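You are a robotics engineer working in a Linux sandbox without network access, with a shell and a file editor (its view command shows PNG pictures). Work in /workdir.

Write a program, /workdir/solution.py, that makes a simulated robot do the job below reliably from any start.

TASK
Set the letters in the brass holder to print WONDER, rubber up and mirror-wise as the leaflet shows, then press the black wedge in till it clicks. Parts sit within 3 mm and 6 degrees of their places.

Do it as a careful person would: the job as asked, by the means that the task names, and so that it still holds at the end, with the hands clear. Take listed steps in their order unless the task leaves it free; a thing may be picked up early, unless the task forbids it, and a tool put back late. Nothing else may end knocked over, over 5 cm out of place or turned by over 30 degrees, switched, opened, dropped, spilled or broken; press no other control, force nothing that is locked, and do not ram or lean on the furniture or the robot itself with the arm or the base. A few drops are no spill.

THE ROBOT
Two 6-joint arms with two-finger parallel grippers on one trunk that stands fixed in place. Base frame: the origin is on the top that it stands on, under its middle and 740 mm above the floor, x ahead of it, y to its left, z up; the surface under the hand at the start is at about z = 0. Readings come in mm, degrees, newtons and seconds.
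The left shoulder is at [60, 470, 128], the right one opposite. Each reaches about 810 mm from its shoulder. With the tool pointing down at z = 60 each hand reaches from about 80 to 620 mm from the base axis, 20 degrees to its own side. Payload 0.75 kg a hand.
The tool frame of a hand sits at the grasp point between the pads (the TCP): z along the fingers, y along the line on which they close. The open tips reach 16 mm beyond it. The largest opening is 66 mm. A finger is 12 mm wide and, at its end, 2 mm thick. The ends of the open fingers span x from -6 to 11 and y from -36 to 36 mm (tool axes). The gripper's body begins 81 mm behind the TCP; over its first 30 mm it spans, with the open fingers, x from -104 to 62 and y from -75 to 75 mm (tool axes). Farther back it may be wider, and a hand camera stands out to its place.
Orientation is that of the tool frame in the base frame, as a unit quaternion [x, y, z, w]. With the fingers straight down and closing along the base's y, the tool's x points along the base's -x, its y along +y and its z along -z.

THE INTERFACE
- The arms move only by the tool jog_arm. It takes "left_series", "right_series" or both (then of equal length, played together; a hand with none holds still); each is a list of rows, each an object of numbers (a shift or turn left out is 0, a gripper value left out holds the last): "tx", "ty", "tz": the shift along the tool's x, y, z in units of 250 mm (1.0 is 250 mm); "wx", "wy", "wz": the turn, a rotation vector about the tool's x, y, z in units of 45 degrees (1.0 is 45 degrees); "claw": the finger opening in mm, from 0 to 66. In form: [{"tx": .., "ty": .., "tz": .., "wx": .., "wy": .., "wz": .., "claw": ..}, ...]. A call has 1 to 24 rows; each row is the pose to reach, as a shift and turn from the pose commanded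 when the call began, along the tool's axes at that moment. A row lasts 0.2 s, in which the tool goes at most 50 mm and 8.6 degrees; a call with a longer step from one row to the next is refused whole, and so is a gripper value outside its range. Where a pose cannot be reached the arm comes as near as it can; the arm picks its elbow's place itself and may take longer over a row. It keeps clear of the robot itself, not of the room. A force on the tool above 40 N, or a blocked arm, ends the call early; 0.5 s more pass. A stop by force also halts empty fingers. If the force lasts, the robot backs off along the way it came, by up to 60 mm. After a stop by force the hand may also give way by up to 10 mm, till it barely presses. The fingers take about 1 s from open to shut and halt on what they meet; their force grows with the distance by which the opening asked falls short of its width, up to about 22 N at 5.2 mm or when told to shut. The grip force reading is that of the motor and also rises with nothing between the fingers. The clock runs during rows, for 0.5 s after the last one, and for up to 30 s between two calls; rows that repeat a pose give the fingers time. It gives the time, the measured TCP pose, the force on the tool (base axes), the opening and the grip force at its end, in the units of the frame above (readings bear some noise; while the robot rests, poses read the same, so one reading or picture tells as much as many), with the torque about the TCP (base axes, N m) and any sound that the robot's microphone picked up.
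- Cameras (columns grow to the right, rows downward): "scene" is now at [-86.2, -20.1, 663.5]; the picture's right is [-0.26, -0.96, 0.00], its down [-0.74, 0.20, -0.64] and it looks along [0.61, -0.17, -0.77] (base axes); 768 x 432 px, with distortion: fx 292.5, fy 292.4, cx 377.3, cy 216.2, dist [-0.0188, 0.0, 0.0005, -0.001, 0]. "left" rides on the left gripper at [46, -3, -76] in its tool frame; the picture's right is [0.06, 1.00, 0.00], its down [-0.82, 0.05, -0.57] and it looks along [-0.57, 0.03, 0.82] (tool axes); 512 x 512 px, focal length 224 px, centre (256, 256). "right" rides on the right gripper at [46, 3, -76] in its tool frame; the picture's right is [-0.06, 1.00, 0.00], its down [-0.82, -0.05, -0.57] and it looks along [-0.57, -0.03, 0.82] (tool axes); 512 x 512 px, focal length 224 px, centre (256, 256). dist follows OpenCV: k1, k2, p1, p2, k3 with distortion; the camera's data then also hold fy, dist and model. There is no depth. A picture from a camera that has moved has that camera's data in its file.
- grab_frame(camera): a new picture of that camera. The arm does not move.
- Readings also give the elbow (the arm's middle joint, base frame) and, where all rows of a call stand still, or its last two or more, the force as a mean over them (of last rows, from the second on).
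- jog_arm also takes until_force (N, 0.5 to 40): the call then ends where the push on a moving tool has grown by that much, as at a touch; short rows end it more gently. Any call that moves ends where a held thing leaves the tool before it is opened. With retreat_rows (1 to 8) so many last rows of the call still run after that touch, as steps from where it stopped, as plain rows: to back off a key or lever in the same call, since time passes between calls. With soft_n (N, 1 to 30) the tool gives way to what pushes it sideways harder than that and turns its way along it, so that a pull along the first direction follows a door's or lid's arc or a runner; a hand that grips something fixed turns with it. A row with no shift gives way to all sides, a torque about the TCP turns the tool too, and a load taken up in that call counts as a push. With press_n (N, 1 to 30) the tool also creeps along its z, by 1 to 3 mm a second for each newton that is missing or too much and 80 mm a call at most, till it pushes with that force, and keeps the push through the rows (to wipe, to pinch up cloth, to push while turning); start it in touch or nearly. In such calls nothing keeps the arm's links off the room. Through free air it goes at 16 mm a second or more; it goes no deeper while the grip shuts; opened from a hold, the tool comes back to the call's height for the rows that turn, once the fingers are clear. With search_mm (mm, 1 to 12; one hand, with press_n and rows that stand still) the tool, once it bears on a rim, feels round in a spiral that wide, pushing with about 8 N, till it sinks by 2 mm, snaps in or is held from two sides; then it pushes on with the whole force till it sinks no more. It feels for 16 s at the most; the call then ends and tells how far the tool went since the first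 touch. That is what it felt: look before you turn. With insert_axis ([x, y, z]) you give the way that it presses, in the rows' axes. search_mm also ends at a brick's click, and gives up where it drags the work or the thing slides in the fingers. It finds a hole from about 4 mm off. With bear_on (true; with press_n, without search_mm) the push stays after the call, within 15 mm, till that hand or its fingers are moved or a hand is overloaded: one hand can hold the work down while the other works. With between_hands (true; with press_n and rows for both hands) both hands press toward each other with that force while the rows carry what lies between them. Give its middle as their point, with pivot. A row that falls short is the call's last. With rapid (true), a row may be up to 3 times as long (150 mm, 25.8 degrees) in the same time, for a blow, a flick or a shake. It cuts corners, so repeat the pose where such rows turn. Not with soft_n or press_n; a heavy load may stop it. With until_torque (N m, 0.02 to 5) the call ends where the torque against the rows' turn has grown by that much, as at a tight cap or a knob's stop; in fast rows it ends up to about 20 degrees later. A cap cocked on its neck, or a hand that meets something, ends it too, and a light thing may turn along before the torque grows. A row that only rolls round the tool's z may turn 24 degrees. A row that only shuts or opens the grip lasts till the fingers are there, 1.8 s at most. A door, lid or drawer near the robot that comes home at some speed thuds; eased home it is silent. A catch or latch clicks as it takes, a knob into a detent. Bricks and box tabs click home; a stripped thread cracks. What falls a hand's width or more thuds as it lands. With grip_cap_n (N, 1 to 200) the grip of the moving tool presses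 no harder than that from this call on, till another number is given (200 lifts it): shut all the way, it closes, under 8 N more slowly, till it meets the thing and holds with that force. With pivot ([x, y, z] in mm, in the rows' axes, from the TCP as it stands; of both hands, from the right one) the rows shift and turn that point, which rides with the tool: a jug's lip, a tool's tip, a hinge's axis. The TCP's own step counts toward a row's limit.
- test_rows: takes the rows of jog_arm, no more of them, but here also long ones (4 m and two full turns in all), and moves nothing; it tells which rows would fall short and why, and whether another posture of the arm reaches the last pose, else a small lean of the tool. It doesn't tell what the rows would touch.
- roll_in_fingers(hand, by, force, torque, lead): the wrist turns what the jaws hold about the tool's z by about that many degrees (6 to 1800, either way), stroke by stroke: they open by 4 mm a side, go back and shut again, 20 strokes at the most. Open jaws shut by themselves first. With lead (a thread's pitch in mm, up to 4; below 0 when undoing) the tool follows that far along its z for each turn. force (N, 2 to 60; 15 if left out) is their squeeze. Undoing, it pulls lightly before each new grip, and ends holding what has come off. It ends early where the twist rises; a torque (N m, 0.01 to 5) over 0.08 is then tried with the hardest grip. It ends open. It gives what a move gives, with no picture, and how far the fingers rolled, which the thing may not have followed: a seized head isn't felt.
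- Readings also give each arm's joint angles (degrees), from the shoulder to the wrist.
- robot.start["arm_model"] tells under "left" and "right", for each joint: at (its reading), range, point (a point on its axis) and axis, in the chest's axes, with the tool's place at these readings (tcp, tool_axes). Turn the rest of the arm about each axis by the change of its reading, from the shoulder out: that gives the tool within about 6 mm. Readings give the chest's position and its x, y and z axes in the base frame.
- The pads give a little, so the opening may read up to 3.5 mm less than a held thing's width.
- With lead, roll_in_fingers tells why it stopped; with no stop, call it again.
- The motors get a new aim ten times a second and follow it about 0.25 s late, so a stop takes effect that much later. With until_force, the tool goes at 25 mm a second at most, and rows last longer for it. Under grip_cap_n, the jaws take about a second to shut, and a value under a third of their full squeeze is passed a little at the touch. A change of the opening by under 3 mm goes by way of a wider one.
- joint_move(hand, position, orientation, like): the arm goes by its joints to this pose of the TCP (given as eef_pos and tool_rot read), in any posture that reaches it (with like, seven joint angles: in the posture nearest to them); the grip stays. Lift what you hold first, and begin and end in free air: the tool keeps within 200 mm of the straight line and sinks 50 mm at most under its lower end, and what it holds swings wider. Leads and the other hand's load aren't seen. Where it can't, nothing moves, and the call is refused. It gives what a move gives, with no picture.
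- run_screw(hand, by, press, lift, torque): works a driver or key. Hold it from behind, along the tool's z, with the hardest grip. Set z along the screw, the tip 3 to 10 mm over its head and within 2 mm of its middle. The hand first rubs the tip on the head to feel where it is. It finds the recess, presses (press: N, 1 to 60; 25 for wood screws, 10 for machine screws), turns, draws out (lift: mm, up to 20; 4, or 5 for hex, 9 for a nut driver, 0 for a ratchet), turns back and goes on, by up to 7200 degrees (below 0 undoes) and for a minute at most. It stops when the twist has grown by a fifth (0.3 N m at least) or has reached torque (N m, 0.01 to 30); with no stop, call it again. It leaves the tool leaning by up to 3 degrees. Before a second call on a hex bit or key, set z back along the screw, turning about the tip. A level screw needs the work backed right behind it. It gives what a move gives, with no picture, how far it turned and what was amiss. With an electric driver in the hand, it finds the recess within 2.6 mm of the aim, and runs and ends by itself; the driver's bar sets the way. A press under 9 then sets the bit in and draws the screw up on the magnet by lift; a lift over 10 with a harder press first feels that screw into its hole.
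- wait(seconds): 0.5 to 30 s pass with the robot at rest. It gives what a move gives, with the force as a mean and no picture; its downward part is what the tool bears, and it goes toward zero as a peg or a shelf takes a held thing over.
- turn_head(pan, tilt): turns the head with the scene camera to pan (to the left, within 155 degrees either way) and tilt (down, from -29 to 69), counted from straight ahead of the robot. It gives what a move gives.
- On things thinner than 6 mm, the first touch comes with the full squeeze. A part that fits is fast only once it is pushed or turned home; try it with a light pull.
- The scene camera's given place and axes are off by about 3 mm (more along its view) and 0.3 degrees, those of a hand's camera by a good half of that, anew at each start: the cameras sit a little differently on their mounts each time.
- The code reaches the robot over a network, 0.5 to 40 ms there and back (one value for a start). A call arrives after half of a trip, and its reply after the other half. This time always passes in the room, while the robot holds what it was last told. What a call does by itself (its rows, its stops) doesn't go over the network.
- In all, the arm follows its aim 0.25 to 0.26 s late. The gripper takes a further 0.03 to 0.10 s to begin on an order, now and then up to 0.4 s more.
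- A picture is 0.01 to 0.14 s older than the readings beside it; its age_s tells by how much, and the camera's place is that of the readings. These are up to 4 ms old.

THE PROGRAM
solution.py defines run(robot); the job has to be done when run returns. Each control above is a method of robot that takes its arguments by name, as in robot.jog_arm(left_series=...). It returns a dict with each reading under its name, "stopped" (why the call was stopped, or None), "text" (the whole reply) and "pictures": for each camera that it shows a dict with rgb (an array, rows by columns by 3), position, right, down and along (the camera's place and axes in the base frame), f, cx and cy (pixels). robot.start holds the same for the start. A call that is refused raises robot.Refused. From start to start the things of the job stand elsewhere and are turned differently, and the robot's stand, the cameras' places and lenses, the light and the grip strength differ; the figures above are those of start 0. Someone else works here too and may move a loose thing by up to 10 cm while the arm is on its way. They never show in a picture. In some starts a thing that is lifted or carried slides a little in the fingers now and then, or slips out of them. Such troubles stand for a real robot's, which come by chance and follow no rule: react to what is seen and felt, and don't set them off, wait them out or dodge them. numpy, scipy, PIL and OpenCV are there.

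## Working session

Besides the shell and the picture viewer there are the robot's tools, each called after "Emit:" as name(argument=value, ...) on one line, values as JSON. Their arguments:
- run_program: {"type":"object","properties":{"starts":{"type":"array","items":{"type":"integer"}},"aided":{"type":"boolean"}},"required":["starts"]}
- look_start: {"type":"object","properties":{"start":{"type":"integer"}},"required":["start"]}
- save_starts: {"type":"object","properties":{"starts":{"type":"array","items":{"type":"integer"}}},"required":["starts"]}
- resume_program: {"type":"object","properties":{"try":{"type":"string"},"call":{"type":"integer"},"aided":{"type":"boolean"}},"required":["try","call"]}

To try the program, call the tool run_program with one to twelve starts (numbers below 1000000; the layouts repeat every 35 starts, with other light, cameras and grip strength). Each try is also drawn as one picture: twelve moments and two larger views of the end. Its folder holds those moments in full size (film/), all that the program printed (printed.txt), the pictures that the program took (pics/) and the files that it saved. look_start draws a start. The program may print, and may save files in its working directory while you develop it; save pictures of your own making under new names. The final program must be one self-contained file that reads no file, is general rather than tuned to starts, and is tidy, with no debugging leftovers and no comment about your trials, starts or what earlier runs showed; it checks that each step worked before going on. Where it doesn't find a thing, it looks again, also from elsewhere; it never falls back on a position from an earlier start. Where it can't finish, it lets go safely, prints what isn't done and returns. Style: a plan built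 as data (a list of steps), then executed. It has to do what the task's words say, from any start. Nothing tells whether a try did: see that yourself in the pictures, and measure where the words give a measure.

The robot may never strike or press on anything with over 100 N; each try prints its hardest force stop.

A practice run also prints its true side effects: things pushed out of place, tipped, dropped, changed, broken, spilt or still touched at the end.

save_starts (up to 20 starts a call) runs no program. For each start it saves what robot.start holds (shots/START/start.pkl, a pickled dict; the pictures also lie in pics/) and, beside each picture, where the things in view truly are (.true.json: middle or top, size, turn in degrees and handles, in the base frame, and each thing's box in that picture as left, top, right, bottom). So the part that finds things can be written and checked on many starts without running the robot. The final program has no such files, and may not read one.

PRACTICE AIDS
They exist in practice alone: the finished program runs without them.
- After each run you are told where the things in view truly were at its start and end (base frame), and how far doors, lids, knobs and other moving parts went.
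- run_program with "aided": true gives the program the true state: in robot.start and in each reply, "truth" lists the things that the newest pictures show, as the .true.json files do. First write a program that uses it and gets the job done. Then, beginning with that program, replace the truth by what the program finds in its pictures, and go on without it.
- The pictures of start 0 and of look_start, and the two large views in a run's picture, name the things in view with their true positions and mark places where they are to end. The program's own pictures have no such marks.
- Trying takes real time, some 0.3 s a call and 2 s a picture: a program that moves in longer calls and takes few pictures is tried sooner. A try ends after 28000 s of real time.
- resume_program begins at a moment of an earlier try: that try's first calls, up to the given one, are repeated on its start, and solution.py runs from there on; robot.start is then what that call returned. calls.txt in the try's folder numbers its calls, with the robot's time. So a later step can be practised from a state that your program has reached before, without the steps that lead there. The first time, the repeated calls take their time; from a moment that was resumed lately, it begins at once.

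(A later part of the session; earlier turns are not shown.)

```bash
cd /workdir && wc -l parts/*.py core.py harness.py && cat parts/p1*.py parts/p2*.py
```

```text
   177 parts/p1.py
   341 parts/p2.py
   175 parts/p3.py
   375 parts/p4.py
   415 parts/p5.py
  1511 core.py
    91 harness.py
  3085 total
"""Set the rubber letters of WONDER into the brass holder and lock them with the wedge.

Lengths are in mm, angles in degrees, poses are 4 x 4 matrices in the base frame.  A piece's own
frame has its origin under its foot, z up and x along the line of type.  The holder's x points to
the end that takes the wedge, so a piece that is set has the holder's axes.
"""
import itertools
from collections import namedtuple

import cv2
import numpy as np
from scipy.ndimage import gaussian_filter1d
from scipy.spatial.transform import Rotation

# ------------------------------------------------------------------------------------- the things

WEDGE = "wedge"
ROW = ("R", "E", "D", "N", "O", "W", WEDGE)      # from the holder's plain end, as in the leaflet
WIDTH = {"W": 27.0, "O": 21.6, "N": 19.7, "D": 18.0, "E": 14.9, "R": 16.2, "A": 23.0, "S": 13.6,
         WEDGE: 14.0}
TWO_WAY = ("O", "N", "S", WEDGE)                 # the same after half a turn
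DEPTH = 22.0
WOOD_TOP, RUBBER_TOP, GLYPH_TOP = 26.8, 29.35, 31.0
WEDGE_TOP, WEDGE_TAPER, WEDGE_FOOT = 28.0, 8.0, 7.5
HOLDER_LENGTH, HOLDER_WIDTH, RIM, FLOOR = 154.0, 39.1, 23.0, 11.0
CHANNEL_END, MARK = 66.7, 58.0                   # the dark mark on the floor is the wedge's place

GLYPH_ART = """
@GLYPHS@
"""
GLYPHS = {letter: np.array([[".-+#".index(c) / 3 for c in line.split()[i]]
                            for line in block.splitlines()], np.float32)
          for letters, block in zip(("WOND", "ERAS"), GLYPH_ART.strip().split("\n\n"))
          for i, letter in enumerate(letters)}


def row_end(name):
    """Where along the holder the pieces that come before this one end."""
    return -CHANNEL_END + sum(WIDTH[before] for before in ROW[:ROW.index(name)])


def slot(name):
    """Where the middle of a piece belongs along the holder."""
    return row_end(name) + WIDTH[name] / 2 + (name == WEDGE)


class Trouble(Exception):
    """A step did not come out as it should."""


# ------------------------------------------------------------------------------------------ poses

def pose(position=(0, 0, 0), rotation=None):
    matrix = np.eye(4)
    matrix[:3, 3] = position
    if rotation is not None:
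        matrix[:3, :3] = rotation
    return matrix


def spin(vector):
    return Rotation.from_rotvec(vector, degrees=True).as_matrix()


def spin_of(rotation):
    return Rotation.from_matrix(rotation[:3, :3]).as_rotvec(degrees=True)


def shift(x=0.0, y=0.0, z=0.0):
    return pose((x, y, z))


def turn(x=0.0, y=0.0, z=0.0):
    return pose(rotation=spin((x, y, z)))


def upright(x, y, yaw, z=0.0):
    return shift(x, y, z) @ turn(z=yaw)


def inverse(matrix):
    return pose(-matrix[:3, :3].T @ matrix[:3, 3], matrix[:3, :3].T)


def carry(matrix, points):
    return np.asarray(points) @ matrix[:3, :3].T + matrix[:3, 3]


def yaw_of(matrix):
    return np.degrees(np.arctan2(matrix[1, 0], matrix[0, 0]))


def lean_of(matrix):
    return np.degrees(np.arccos(np.clip(matrix[2, 2], -1, 1)))


def righting(place, axis=2):
    """The least turn that brings a face of a block square to an axis: flat, for the vertical."""
    normal = place[:3, np.argmax(abs(place[axis, :3]))]
    sine = np.cross(normal * np.sign(normal[axis]), np.eye(3)[axis])
    return np.degrees(sine / np.sinc(np.arcsin(np.linalg.norm(sine)) / np.pi))


def turned(place, vector, point):
    """A pose turned in the base frame about one of its own points."""
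    pivot = pose(carry(place, point))
    return pivot @ turn(*vector) @ inverse(pivot) @ place


def angle_between(a, b):
    return np.linalg.norm(spin_of(inverse(a) @ b))


def nudges(place, xs, ys, yaws):
    """A pose shifted along its own level axes and turned about the vertical, in all these ways."""
    frame = upright(*place[:2, 3], yaw_of(place))
    grid = np.array(list(itertools.product(xs, ys, yaws)), float)
    moves = np.tile(np.eye(4), (len(grid), 1, 1))
    moves[:, :3, :3], moves[:, :2, 3] = spin(grid[:, 2:] * (0, 0, 1)), grid[:, :2]
    return frame @ moves @ inverse(frame) @ place


def wrap(angle, period=360):
    return (angle + period / 2) % period - period / 2


def apart(a, b):
    """Level distance between two poses."""
    return np.hypot(*(a[:2, 3] - b[:2, 3]))


def between(a, b, part):
    return pose(a[:3, 3] + part * (b[:3, 3] - a[:3, 3]),
                a[:3, :3] @ spin(part * spin_of(inverse(a) @ b)))


# ------------------------------------------------------------------------------------- kinematics

SIDE = {"left": 1, "right": -1}
SHOULDER = {hand: np.array([60.0, 470.0 * side, 128.0]) for hand, side in SIDE.items()}
UPPER_ARM, FOREARM, HAND_LENGTH = np.array([59.55, 0.0, 300.0]), 300.0, 199.8
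JOINT_RANGE = np.array([[-175, -104, 2, -175, -105, -175], [175, 70, 178, 175, 126, 175]])
FLANGE = np.array([[0.0, 0.0, 1.0], [0.0, 1.0, 0.0], [-1.0, 0.0, 0.0]])
DOWN = turn(y=180)                               # fingers down, the camera looking along +x
Chain = namedtuple("Chain", "tool axes points")


def forward(hand, joints):
    """The tool's pose, and each joint's axis and place.  Both arms count as the right one."""
    links = ((2, (0, 0, 0)), (1, UPPER_ARM), (1, (FOREARM, 0, 0)), (0, (0, 0, 0)),
             (1, (0, 0, 0)), (0, (HAND_LENGTH, 0, 0)))
    place, rotation, axes, points = SHOULDER[hand], np.eye(3), [], []
    for angle, (axis, link) in zip(np.subtract(joints, (0, 0, 90, 0, 0, 0)), links):
        axes.append(rotation[:, axis])
        points.append(place)
        rotation = rotation @ spin(np.eye(3)[axis] * angle)
        place = place + rotation @ link
    return Chain(pose(place, rotation @ FLANGE), np.array(axes), np.array(points))


def joints_for(hand, tool):
    """The joint angles for a tool pose; out of reach, those of the stretched arm."""
    wrist = tool[:3, 3] - HAND_LENGTH * tool[:3, 2] - SHOULDER[hand]
    span, upper = np.linalg.norm(wrist), np.linalg.norm(UPPER_ARM)
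    cosines = ((upper ** 2 + span ** 2 - FOREARM ** 2) / (2 * upper * span),
               (upper ** 2 + FOREARM ** 2 - span ** 2) / (2 * upper * FOREARM))
    at_shoulder, at_elbow = np.degrees(np.arccos(np.clip(cosines, -1, 1)))
    crook, swing, rise = np.degrees(np.arctan2((UPPER_ARM[0], wrist[1], wrist[2]),
                                               (UPPER_ARM[2], wrist[0], np.hypot(*wrist[:2]))))
    shoulder, elbow = 90 - rise - at_shoulder - crook, 180 - at_elbow + crook
    forearm = spin((0, 0, swing)) @ spin((0, shoulder + elbow - 90, 0))
    m = forearm.T @ tool[:3, :3] @ FLANGE.T
    wrist_joints = np.arctan2((m[1, 0], np.hypot(m[0, 1], m[0, 2]), m[0, 1]),
                              (-m[2, 0], m[0, 0], m[0, 2]))
    return np.r_[swing, shoulder, elbow, np.degrees(wrist_joints)]


# ----------------------------------------------------------------------------------------- vision

RED, YELLOW, DARK = range(3)                     # channels that set rubber, wood or brass, and
CHANNELS = np.array([[1, -1.4, 0.4], [0, 1, -1], [-1 / 3] * 3], np.float32)      # black apart
FINGER_OUTLINE = np.array([[15.3, 19.3, -20], [8.17, 0.48, 18.24], [-1.29, -0.22, 16.34],
                           [-14.5, 3.45, -20]])
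Fit = namedtuple("Fit", "pose share count across")   # of the edge points met; across: not along x


class Solid:
    """Stacked rectangles (width, depth, z) of one colour; an open end adjoins another solid."""

    def __init__(self, channel, rings, bottom=True, top=True, seam=None):
        self.channel, self.seam = channel, seam
        self.corners = np.array([(sx * w / 2, sy * d / 2, z) for w, d, z in rings
                                 for sx, sy in ((1, -1), (1, 1), (-1, 1), (-1, -1))])
        last = len(self.corners) - 4
        self.faces = [(r + i, r + (i + 1) % 4, r + 4 + (i + 1) % 4, r + 4 + i)
                      for r in range(0, last, 4) for i in range(4)]
        self.faces += [(3, 2, 1, 0)] * bottom + [tuple(range(last, last + 4))] * top
        a, b, c = (self.corners[[face[i] for face in self.faces]] for i in range(3))
        self.normals = np.cross(b - a, c - b)
        self.offsets = (self.normals * a).sum(1)

    def outline(self, eye):
        """The edges round the faces that an eye sees, all running the same way."""
        edges = {(face[i], face[(i + 1) % 4]) for i in range(4)
                 for face in itertools.compress(self.faces, self.normals @ eye > self.offsets)}
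        return [(self.corners[i], self.corners[j], self.channel) for i, j in sorted(edges)
                if (j, i) not in edges
                and not self.corners[i, 2] == self.corners[j, 2] == self.seam]


class Shape:
    def __init__(self, *solids):
        self.solids = solids
        self.corners = np.vstack([solid.corners for solid in solids])
        self.middle = (self.corners.min(0) + self.corners.max(0)) / 2

    def outline(self, eye):
        return [edge for solid in self.solids for edge in solid.outline(eye)]

    def resting(self, rotation, x, y, z=0.0):
        """Its pose when it rests at height z, turned so, with its middle over x, y."""
        middle, lowest = carry(rotation, self.middle), carry(rotation, self.corners)[:, 2].min()
        return shift(x - middle[0], y - middle[1], z - lowest) @ rotation


class Fingers:
    """The outline of both fingers in the tool's frame."""
    middle = np.zeros(3)

    def __init__(self, opening):
        one = FINGER_OUTLINE + (0, opening / 2, 0)
        self.sides = one, one * (1, -1, 1)

    def outline(self, _eye):
        return [(a, b, DARK) for line in (self.sides[0], self.sides[1][::-1])
                for a, b in zip(line, line[1:])]


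def stamp_shape(width):
    return Shape(Solid(YELLOW, [(width, DEPTH, 0), (width, DEPTH, WOOD_TOP)], top=False,
                       seam=WOOD_TOP),
                 Solid(RED, [(width, DEPTH, WOOD_TOP), (width, DEPTH, RUBBER_TOP)], bottom=False))


SHAPES = {letter: stamp_shape(WIDTH[letter]) for letter in GLYPHS}
SHAPES[WEDGE] = Shape(Solid(DARK, [(WEDGE_FOOT, DEPTH, 0), (WIDTH[WEDGE], DEPTH, WEDGE_TAPER),
                                   (WIDTH[WEDGE], DEPTH, WEDGE_TOP)]))
TOPS = {name: Shape(shape.solids[-1]) for name, shape in SHAPES.items()}
HOLDER = Shape(Solid(YELLOW, [(HOLDER_LENGTH, HOLDER_WIDTH, 1),
                              (HOLDER_LENGTH, HOLDER_WIDTH, RIM)]))


def remap(image, pixels):
    grid = np.float32(pixels).reshape(len(pixels), -1, 2)
    values = cv2.remap(image, grid, None, cv2.INTER_LINEAR, borderMode=cv2.BORDER_REPLICATE)
    return values.reshape(pixels.shape[:-1] + image.shape[2:])


def likeness(a, b):
    a, b = a - a.mean(), b - b.mean()
    return float((a * b).sum() / (np.linalg.norm(a) * np.linalg.norm(b) + 1e-9))


def spread_of(place, tilt):
    """How far a guess at a resting piece may be off, about and along its own axes."""
    up = abs(place[2, :3])
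    return np.r_[tilt + (6 - tilt) * up, 4 + up]


def camera_pose(picture):
    axes = np.array([picture["right"], picture["down"], picture["along"]]).T
    return pose(picture["position"], Rotation.from_matrix(axes).as_matrix())


class View:
    """A picture, balanced so that the table is a middle grey, and its camera's pose."""

    def __init__(self, picture, camera):
        self.camera = camera
        self.focal = np.array([picture["f"], picture.get("fy", picture["f"])])
        self.centre = np.array([picture["cx"], picture["cy"]]) - 0.5
        rgb = np.float32(picture["rgb"])
        if "dist" in picture:
            lens = np.eye(3)
            lens[[0, 1], [0, 1]], lens[:2, 2] = self.focal, self.centre
            rgb = cv2.undistort(rgb, lens, np.array(picture["dist"], float))
        lit = rgb[::4, ::4].reshape(-1, 3)
        lit = lit[lit.min(1) > 0.55 * np.percentile(lit.min(1), 85)]
        tint = np.median(lit / lit.mean(1, keepdims=True), 0)
        self.rgb = np.float32(rgb * 140 / (tint * np.median(lit.mean(1))))
        self.channels = self.rgb @ CHANNELS.T
        soft = cv2.GaussianBlur(self.channels, (0, 0), 0.8)
        self.grey = -soft[..., DARK]
        self.redness = soft[..., RED] / (self.grey + 20)
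        self.yellowness = soft[..., YELLOW] / (self.grey + 20)
        self.warmth = self.redness + 1.4 * self.yellowness
        self.blind = np.ones(rgb.shape[:2], np.uint8)
        self.blind[5:-5, 5:-5] = 0

    def project(self, points):
        local = carry(inverse(self.camera), points)
        return self.focal * local[..., :2] / np.maximum(local[..., 2:], 5) + self.centre

    def drop(self, pixels, z):
        """The points at height z that these pixels show."""
        flat = (np.asarray(pixels, float) - self.centre) / self.focal
        rays = np.concatenate([flat, np.ones_like(flat[..., :1])], -1) @ self.camera[:3, :3].T
        eye = self.camera[:3, 3]
        return eye + rays * (z - eye[2]) / np.minimum(rays[..., 2:], -1e-3)

    def cover(self, mask, points, margin=4):
        """Paint the outline of a convex thing into a mask."""
        hull = cv2.convexHull(np.int32(np.clip(self.project(points), -4000, 4000)))
        cv2.fillConvexPoly(mask, hull, 1)
        if margin:
            cv2.polylines(mask, [hull], True, 1, 2 * margin)
        return mask

    def hide_fingers(self, tool, opening):
        for side in Fingers(opening).sides:
            outer, tip, heel, inner = self.project(carry(tool, side))
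            away = np.sign(outer[0] - tip[0]) * 600
            edge = np.int32([outer + (away, -70), outer, tip, heel, heel + 8 * (inner - heel),
                             outer + (away, 600)])
            cv2.fillPoly(self.blind, [edge], 1)
            cv2.polylines(self.blind, [edge], True, 1, 7)
        self.blind[470:] = 1

    def hidden(self, pixels, blind=None):
        blind = self.blind if blind is None else blind
        pixels = np.int32(np.clip(pixels + 0.5, 0, np.array(blind.shape[::-1]) - 1))
        return blind[pixels[..., 1], pixels[..., 0]] > 0

    def sample(self, image, points):
        return remap(image, self.project(points))

    def edge_points(self, shape, place, blind, spacing=5):
        """Points along the outline in view: in the shape's frame, their direction and channel."""
        found = [np.zeros((0, 7))]
        for a, b, channel in shape.outline(carry(inverse(place), self.camera[:3, 3])):
            part = np.linspace(0, 1, 60)
            pixels = self.project(carry(place, a + np.outer(part, b - a)))
            run = np.r_[0, np.cumsum(np.minimum(np.hypot(*np.diff(pixels, axis=0).T), 30))]
            count = int((run[-1] - 4) / spacing)
            if count > 0:
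                part = np.interp(2 + (np.arange(count) + 0.5) * (run[-1] - 4) / count, run, part)
                way = np.r_[(b - a) / np.linalg.norm(b - a), channel]
                found.append(np.c_[a + np.outer(part, b - a), np.tile(way, (count, 1))])
        found = np.vstack(found)
        found = found[~self.hidden(self.project(carry(place, found[:, :3])), blind)]
        return found[:, :3], found[:, 3:6], np.int32(found[:, 6])

    def find_edges(self, place, points, ways, channels, reach, on_brass):
        """Seek each edge across its line, where its channel falls off toward the outside."""
        pixels = self.project(carry(place, points))
        along = self.project(carry(place, points + 0.1 * ways)) - pixels
        along /= np.linalg.norm(along, axis=1, keepdims=True) + 1e-9
        outward = along[:, ::-1] * (-1, 1)
        steps = np.arange(-reach - 2, reach + 2.01, 0.25)
        grid = (pixels[:, None, None] + steps[:, None, None] * outward[:, None, None]
                + np.arange(-2, 3)[:, None] * along[:, None, None])
        index = np.arange(len(points))
        profile = remap(self.channels, grid).mean(2)[index, :, channels]
        fall = -4 * gaussian_filter1d(profile, 2.4, axis=1, order=1)[:, 7:-7]
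        if on_brass:
            fall[channels == YELLOW] = abs(fall[channels == YELLOW])
        steps, middle = steps[8:-8], fall[:, 1:-1]
        peaks = np.where((middle > fall[:, :-2]) & (middle >= fall[:, 2:]), middle, 0)
        best = np.argmax(peaks * np.exp(-0.5 * (steps / reach) ** 2), 1)
        a, b, c = (fall[index, best + i] for i in range(3))
        offset = steps[best] + 0.125 * (a - c) / np.minimum(a - 2 * b + c, -1e-6)
        clear = peaks[index, best] > np.where(channels == DARK, 7, 3)
        return pixels + np.where(clear, offset, 0)[:, None] * outward, outward, clear

    def fit(self, shape, guess, spread, reaches=(6, 4, 3, 2, 2), blind=None, on_brass=False):
        """Lay a shape's outline on the picture's edges.

        spread tells how far the guess may be off: turns about, then shifts along its own axes.
        """
        def moved(change):
            rotation = spin(change[:3])
            return guess @ pose(shape.middle + change[3:] - rotation @ shape.middle, rotation)

        change, firmness = np.zeros(6), np.diag(np.power(spread, -2.0))
        for reach in reaches:
            points, ways, channels = self.edge_points(shape, moved(change), blind)
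            if len(points) < 4:
                return Fit(guess, 0.0, 0, 0)
            edges, outward, clear = self.find_edges(moved(change), points, ways, channels, reach,
                                                    on_brass)

            def misses(change):
                return ((self.project(carry(moved(change), points)) - edges) * outward).sum(1)

            slopes = np.array([misses(change + 0.01 * step) - misses(change - 0.01 * step)
                               for step in np.eye(6)]).T / 0.02
            for scale in (reach / 2, reach / 3, reach / 4):
                miss = misses(change)
                weighed = slopes.T * clear / (1 + (miss / scale) ** 2) ** 2 / (0.2 * reach) ** 2
                change = change - np.linalg.solve(weighed @ slopes + firmness,
                                                  weighed @ miss + firmness @ change)
        met = clear & (abs(misses(change)) < 1.0)
        return Fit(moved(change), met.mean(), met.sum(), met[abs(ways[:, 0]) < 0.5].sum())

    def best_outline(self, shape, places, colour, blind=None, gap=2.5):
        """Of these poses, which lie round the middle one, that with the colour only inside."""
        guess = places[len(places) // 2]
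        points, ways, _ = self.edge_points(shape, guess, np.zeros_like(self.blind), spacing=7)
        if not len(points):
            return guess
        ends = np.einsum("nij,kpj->knpi", places[:, :3, :3], np.array([points, points + ways]))
        pixels, ahead = self.project(ends + places[:, None, :3, 3])
        outward = (ahead - pixels)[..., ::-1] * (-1, 1)
        outward *= gap / (np.linalg.norm(outward, axis=-1, keepdims=True) + 1e-9)
        seen = ~self.hidden(pixels, blind)
        step = remap(colour, pixels - outward) - remap(colour, pixels + outward)
        score = (step * seen).sum(1) / (seen.sum(1) + 0.15 * len(points))
        far = np.linalg.norm(places[:, :3, 3] - guess[:3, 3], axis=1)
        return places[np.argmax(score * (1 - far / 400))]

    def blobs(self, mask, least):
        """The pixels of each connected patch of a mask."""
        count, labels, stats, _ = cv2.connectedComponentsWithStats(np.uint8(mask))
        return [np.argwhere(labels[y:y + h, x:x + w] == i)[:, ::-1] + (x, y)
                for i, (x, y, w, h, area) in enumerate(stats) if i and area >= least]

    def things(self, where, least):
        """The patches of wood and rubber, and the black patches beside them."""
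        warm, taken = self.blobs(where & (self.warmth > 0.25), least), np.zeros_like(self.blind)
        for pixels in warm:
            self.cover(taken, self.drop(pixels, 0), 3)
        return warm, self.blobs(where & (taken == 0) & (self.grey < 56), least)

    def ground(self):
        """The point of the table behind each pixel."""
        return self.drop(np.moveaxis(np.indices(self.grey.shape)[::-1], 0, -1), 0)

    def shows(self, point, radius=0.0):
        """Whether what lies round a point is in the clear, and seen from steeply above."""
        ray = self.camera[:3, 3] - point
        around = point + radius * np.array([[1, 0, 0], [0, 1, 0], [-1, 0, 0], [0, -1, 0]])
        return np.hypot(*ray[:2]) < 1.1 * ray[2] and not self.hidden(self.project(around)).any()

    def face(self, place, width, z=GLYPH_TOP - 0.3):
        """The ink on a stamp's top, laid out like the glyphs."""
        ticks = (np.arange(14) - 6.5) / 16
        points = np.stack(np.broadcast_arrays(ticks * width, -ticks[:, None] * DEPTH, z), -1)
        return -self.sample(self.rgb, carry(place, points))[..., 0]

    def reads(self, letter, place):
        return likeness(self.face(place, WIDTH[letter]), GLYPHS[letter])

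    def label(self, letter, place):
        """How much better index letters show on the y sides of a stamp than on its x sides."""
        eye, marks = carry(inverse(place), self.camera[:3, 3]), 0.0
        for axis, sign in ((1, 1), (0, -1)):
            half = (WIDTH[letter], DEPTH)[axis] / 2
            slant = (abs(eye[axis]) - half) / np.linalg.norm(eye)
            if slant > 0.15:
                points = np.zeros((15, 15, 3))
                points[..., axis] = np.sign(eye[axis]) * half
                points[..., 1 - axis] = np.linspace(-5, 5, 15)
                points[..., 2] = np.linspace(9, 22, 15)[:, None]
                wood = self.sample(self.grey, carry(place, points))
                marks += sign * (wood.std(1).mean() / wood.mean() - 0.04)
        return marks

    def rubber_tops(self, z):
        """Guesses at the pose of each red top: (pose, extent along x, extent along y)."""
        red = cv2.morphologyEx(np.uint8(self.redness > 0.26), cv2.MORPH_CLOSE, np.ones((5, 5)))
        for pixels in self.blobs(red, 60):
            points = self.drop(pixels, z + RUBBER_TOP - 0.6)
            (x, y), (a, b), yaw = cv2.minAreaRect(np.float32(points[:, :2]))
            if 10 < min(a, b) and max(a, b) < 38 and self.hidden(pixels).mean() < 0.15:
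                yield upright(x, y, yaw, z), a, b

    def read_stamp(self, top, a, b, tilt):
        """Which letter a red top shows: (letter, fit), or None."""
        guesses = []
        for quarter, letter in itertools.product(range(4), GLYPHS):
            if quarter < 2 or letter not in TWO_WAY:
                place, (along, across) = top @ turn(z=90 * quarter), ((a, b), (b, a))[quarter % 2]
                misfit = abs(np.log(along / across * DEPTH / WIDTH[letter]))
                guesses.append((self.reads(letter, place) - misfit, letter, place))
        results = []
        for _, letter, place in sorted(guesses, key=lambda guess: -guess[0])[:4]:
            fit = self.fit(SHAPES[letter], place, spread_of(place, tilt), (4, 3, 2, 2))
            match = self.reads(letter, fit.pose)
            if match > 0.68 and fit.share > 0.55:
                hint = np.clip(self.label(letter, fit.pose), -0.05, 0.05) * (letter == "O")
                results.append((match + 0.2 * fit.share + hint, letter, fit))
        return max(results, key=lambda result: result[0])[1:] if results else None

    def make_out(self, name, pixels, rests, z, tilt):
        """The fit of a piece that rests in one of these ways to a patch, or None."""
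        shape, corner = SHAPES[name], pixels.min(0) - 20
        seen = np.zeros(np.ptp(pixels, axis=0)[::-1] + 40, np.uint8)
        cv2.fillConvexPoly(seen, cv2.convexHull(np.int32(pixels - corner)), 1)
        if name != WEDGE:
            grid = np.moveaxis(np.indices(seen.shape)[::-1], 0, -1) + corner
            seen += seen & ((remap(self.redness, grid) > 0.24) | (remap(self.grey, grid) < 45))
        middle, results = np.argwhere(seen).mean(0)[::-1] + corner, []
        for rest, yaw in itertools.product(rests, range(0, 360, 10)):
            rotation = turn(z=yaw) @ rest
            level = carry(shape.resting(rotation, 0, 0, z), shape.middle)[2]
            place = shape.resting(rotation, *self.drop(middle, level)[:2], z)
            above = carry(inverse(place), self.camera[:3, 3])[2] > WOOD_TOP
            drawn = np.zeros_like(seen)
            for value, solid in list(enumerate(shape.solids, 1))[::1 if above else -1]:
                outline = self.project(carry(place, solid.corners)) - corner
                cv2.fillConvexPoly(drawn, cv2.convexHull(np.int32(outline * 8)), value, shift=3)
            either = (seen > 0) | (drawn > 0)
            results.append(((seen == drawn)[either].mean(), place))
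        overlap, place = max(results, key=lambda result: result[0])
        fit = self.fit(shape, place, spread_of(place, tilt), (4, 3, 2, 2))
        return fit if overlap > 0.65 and fit.share > 0.6 else None
```

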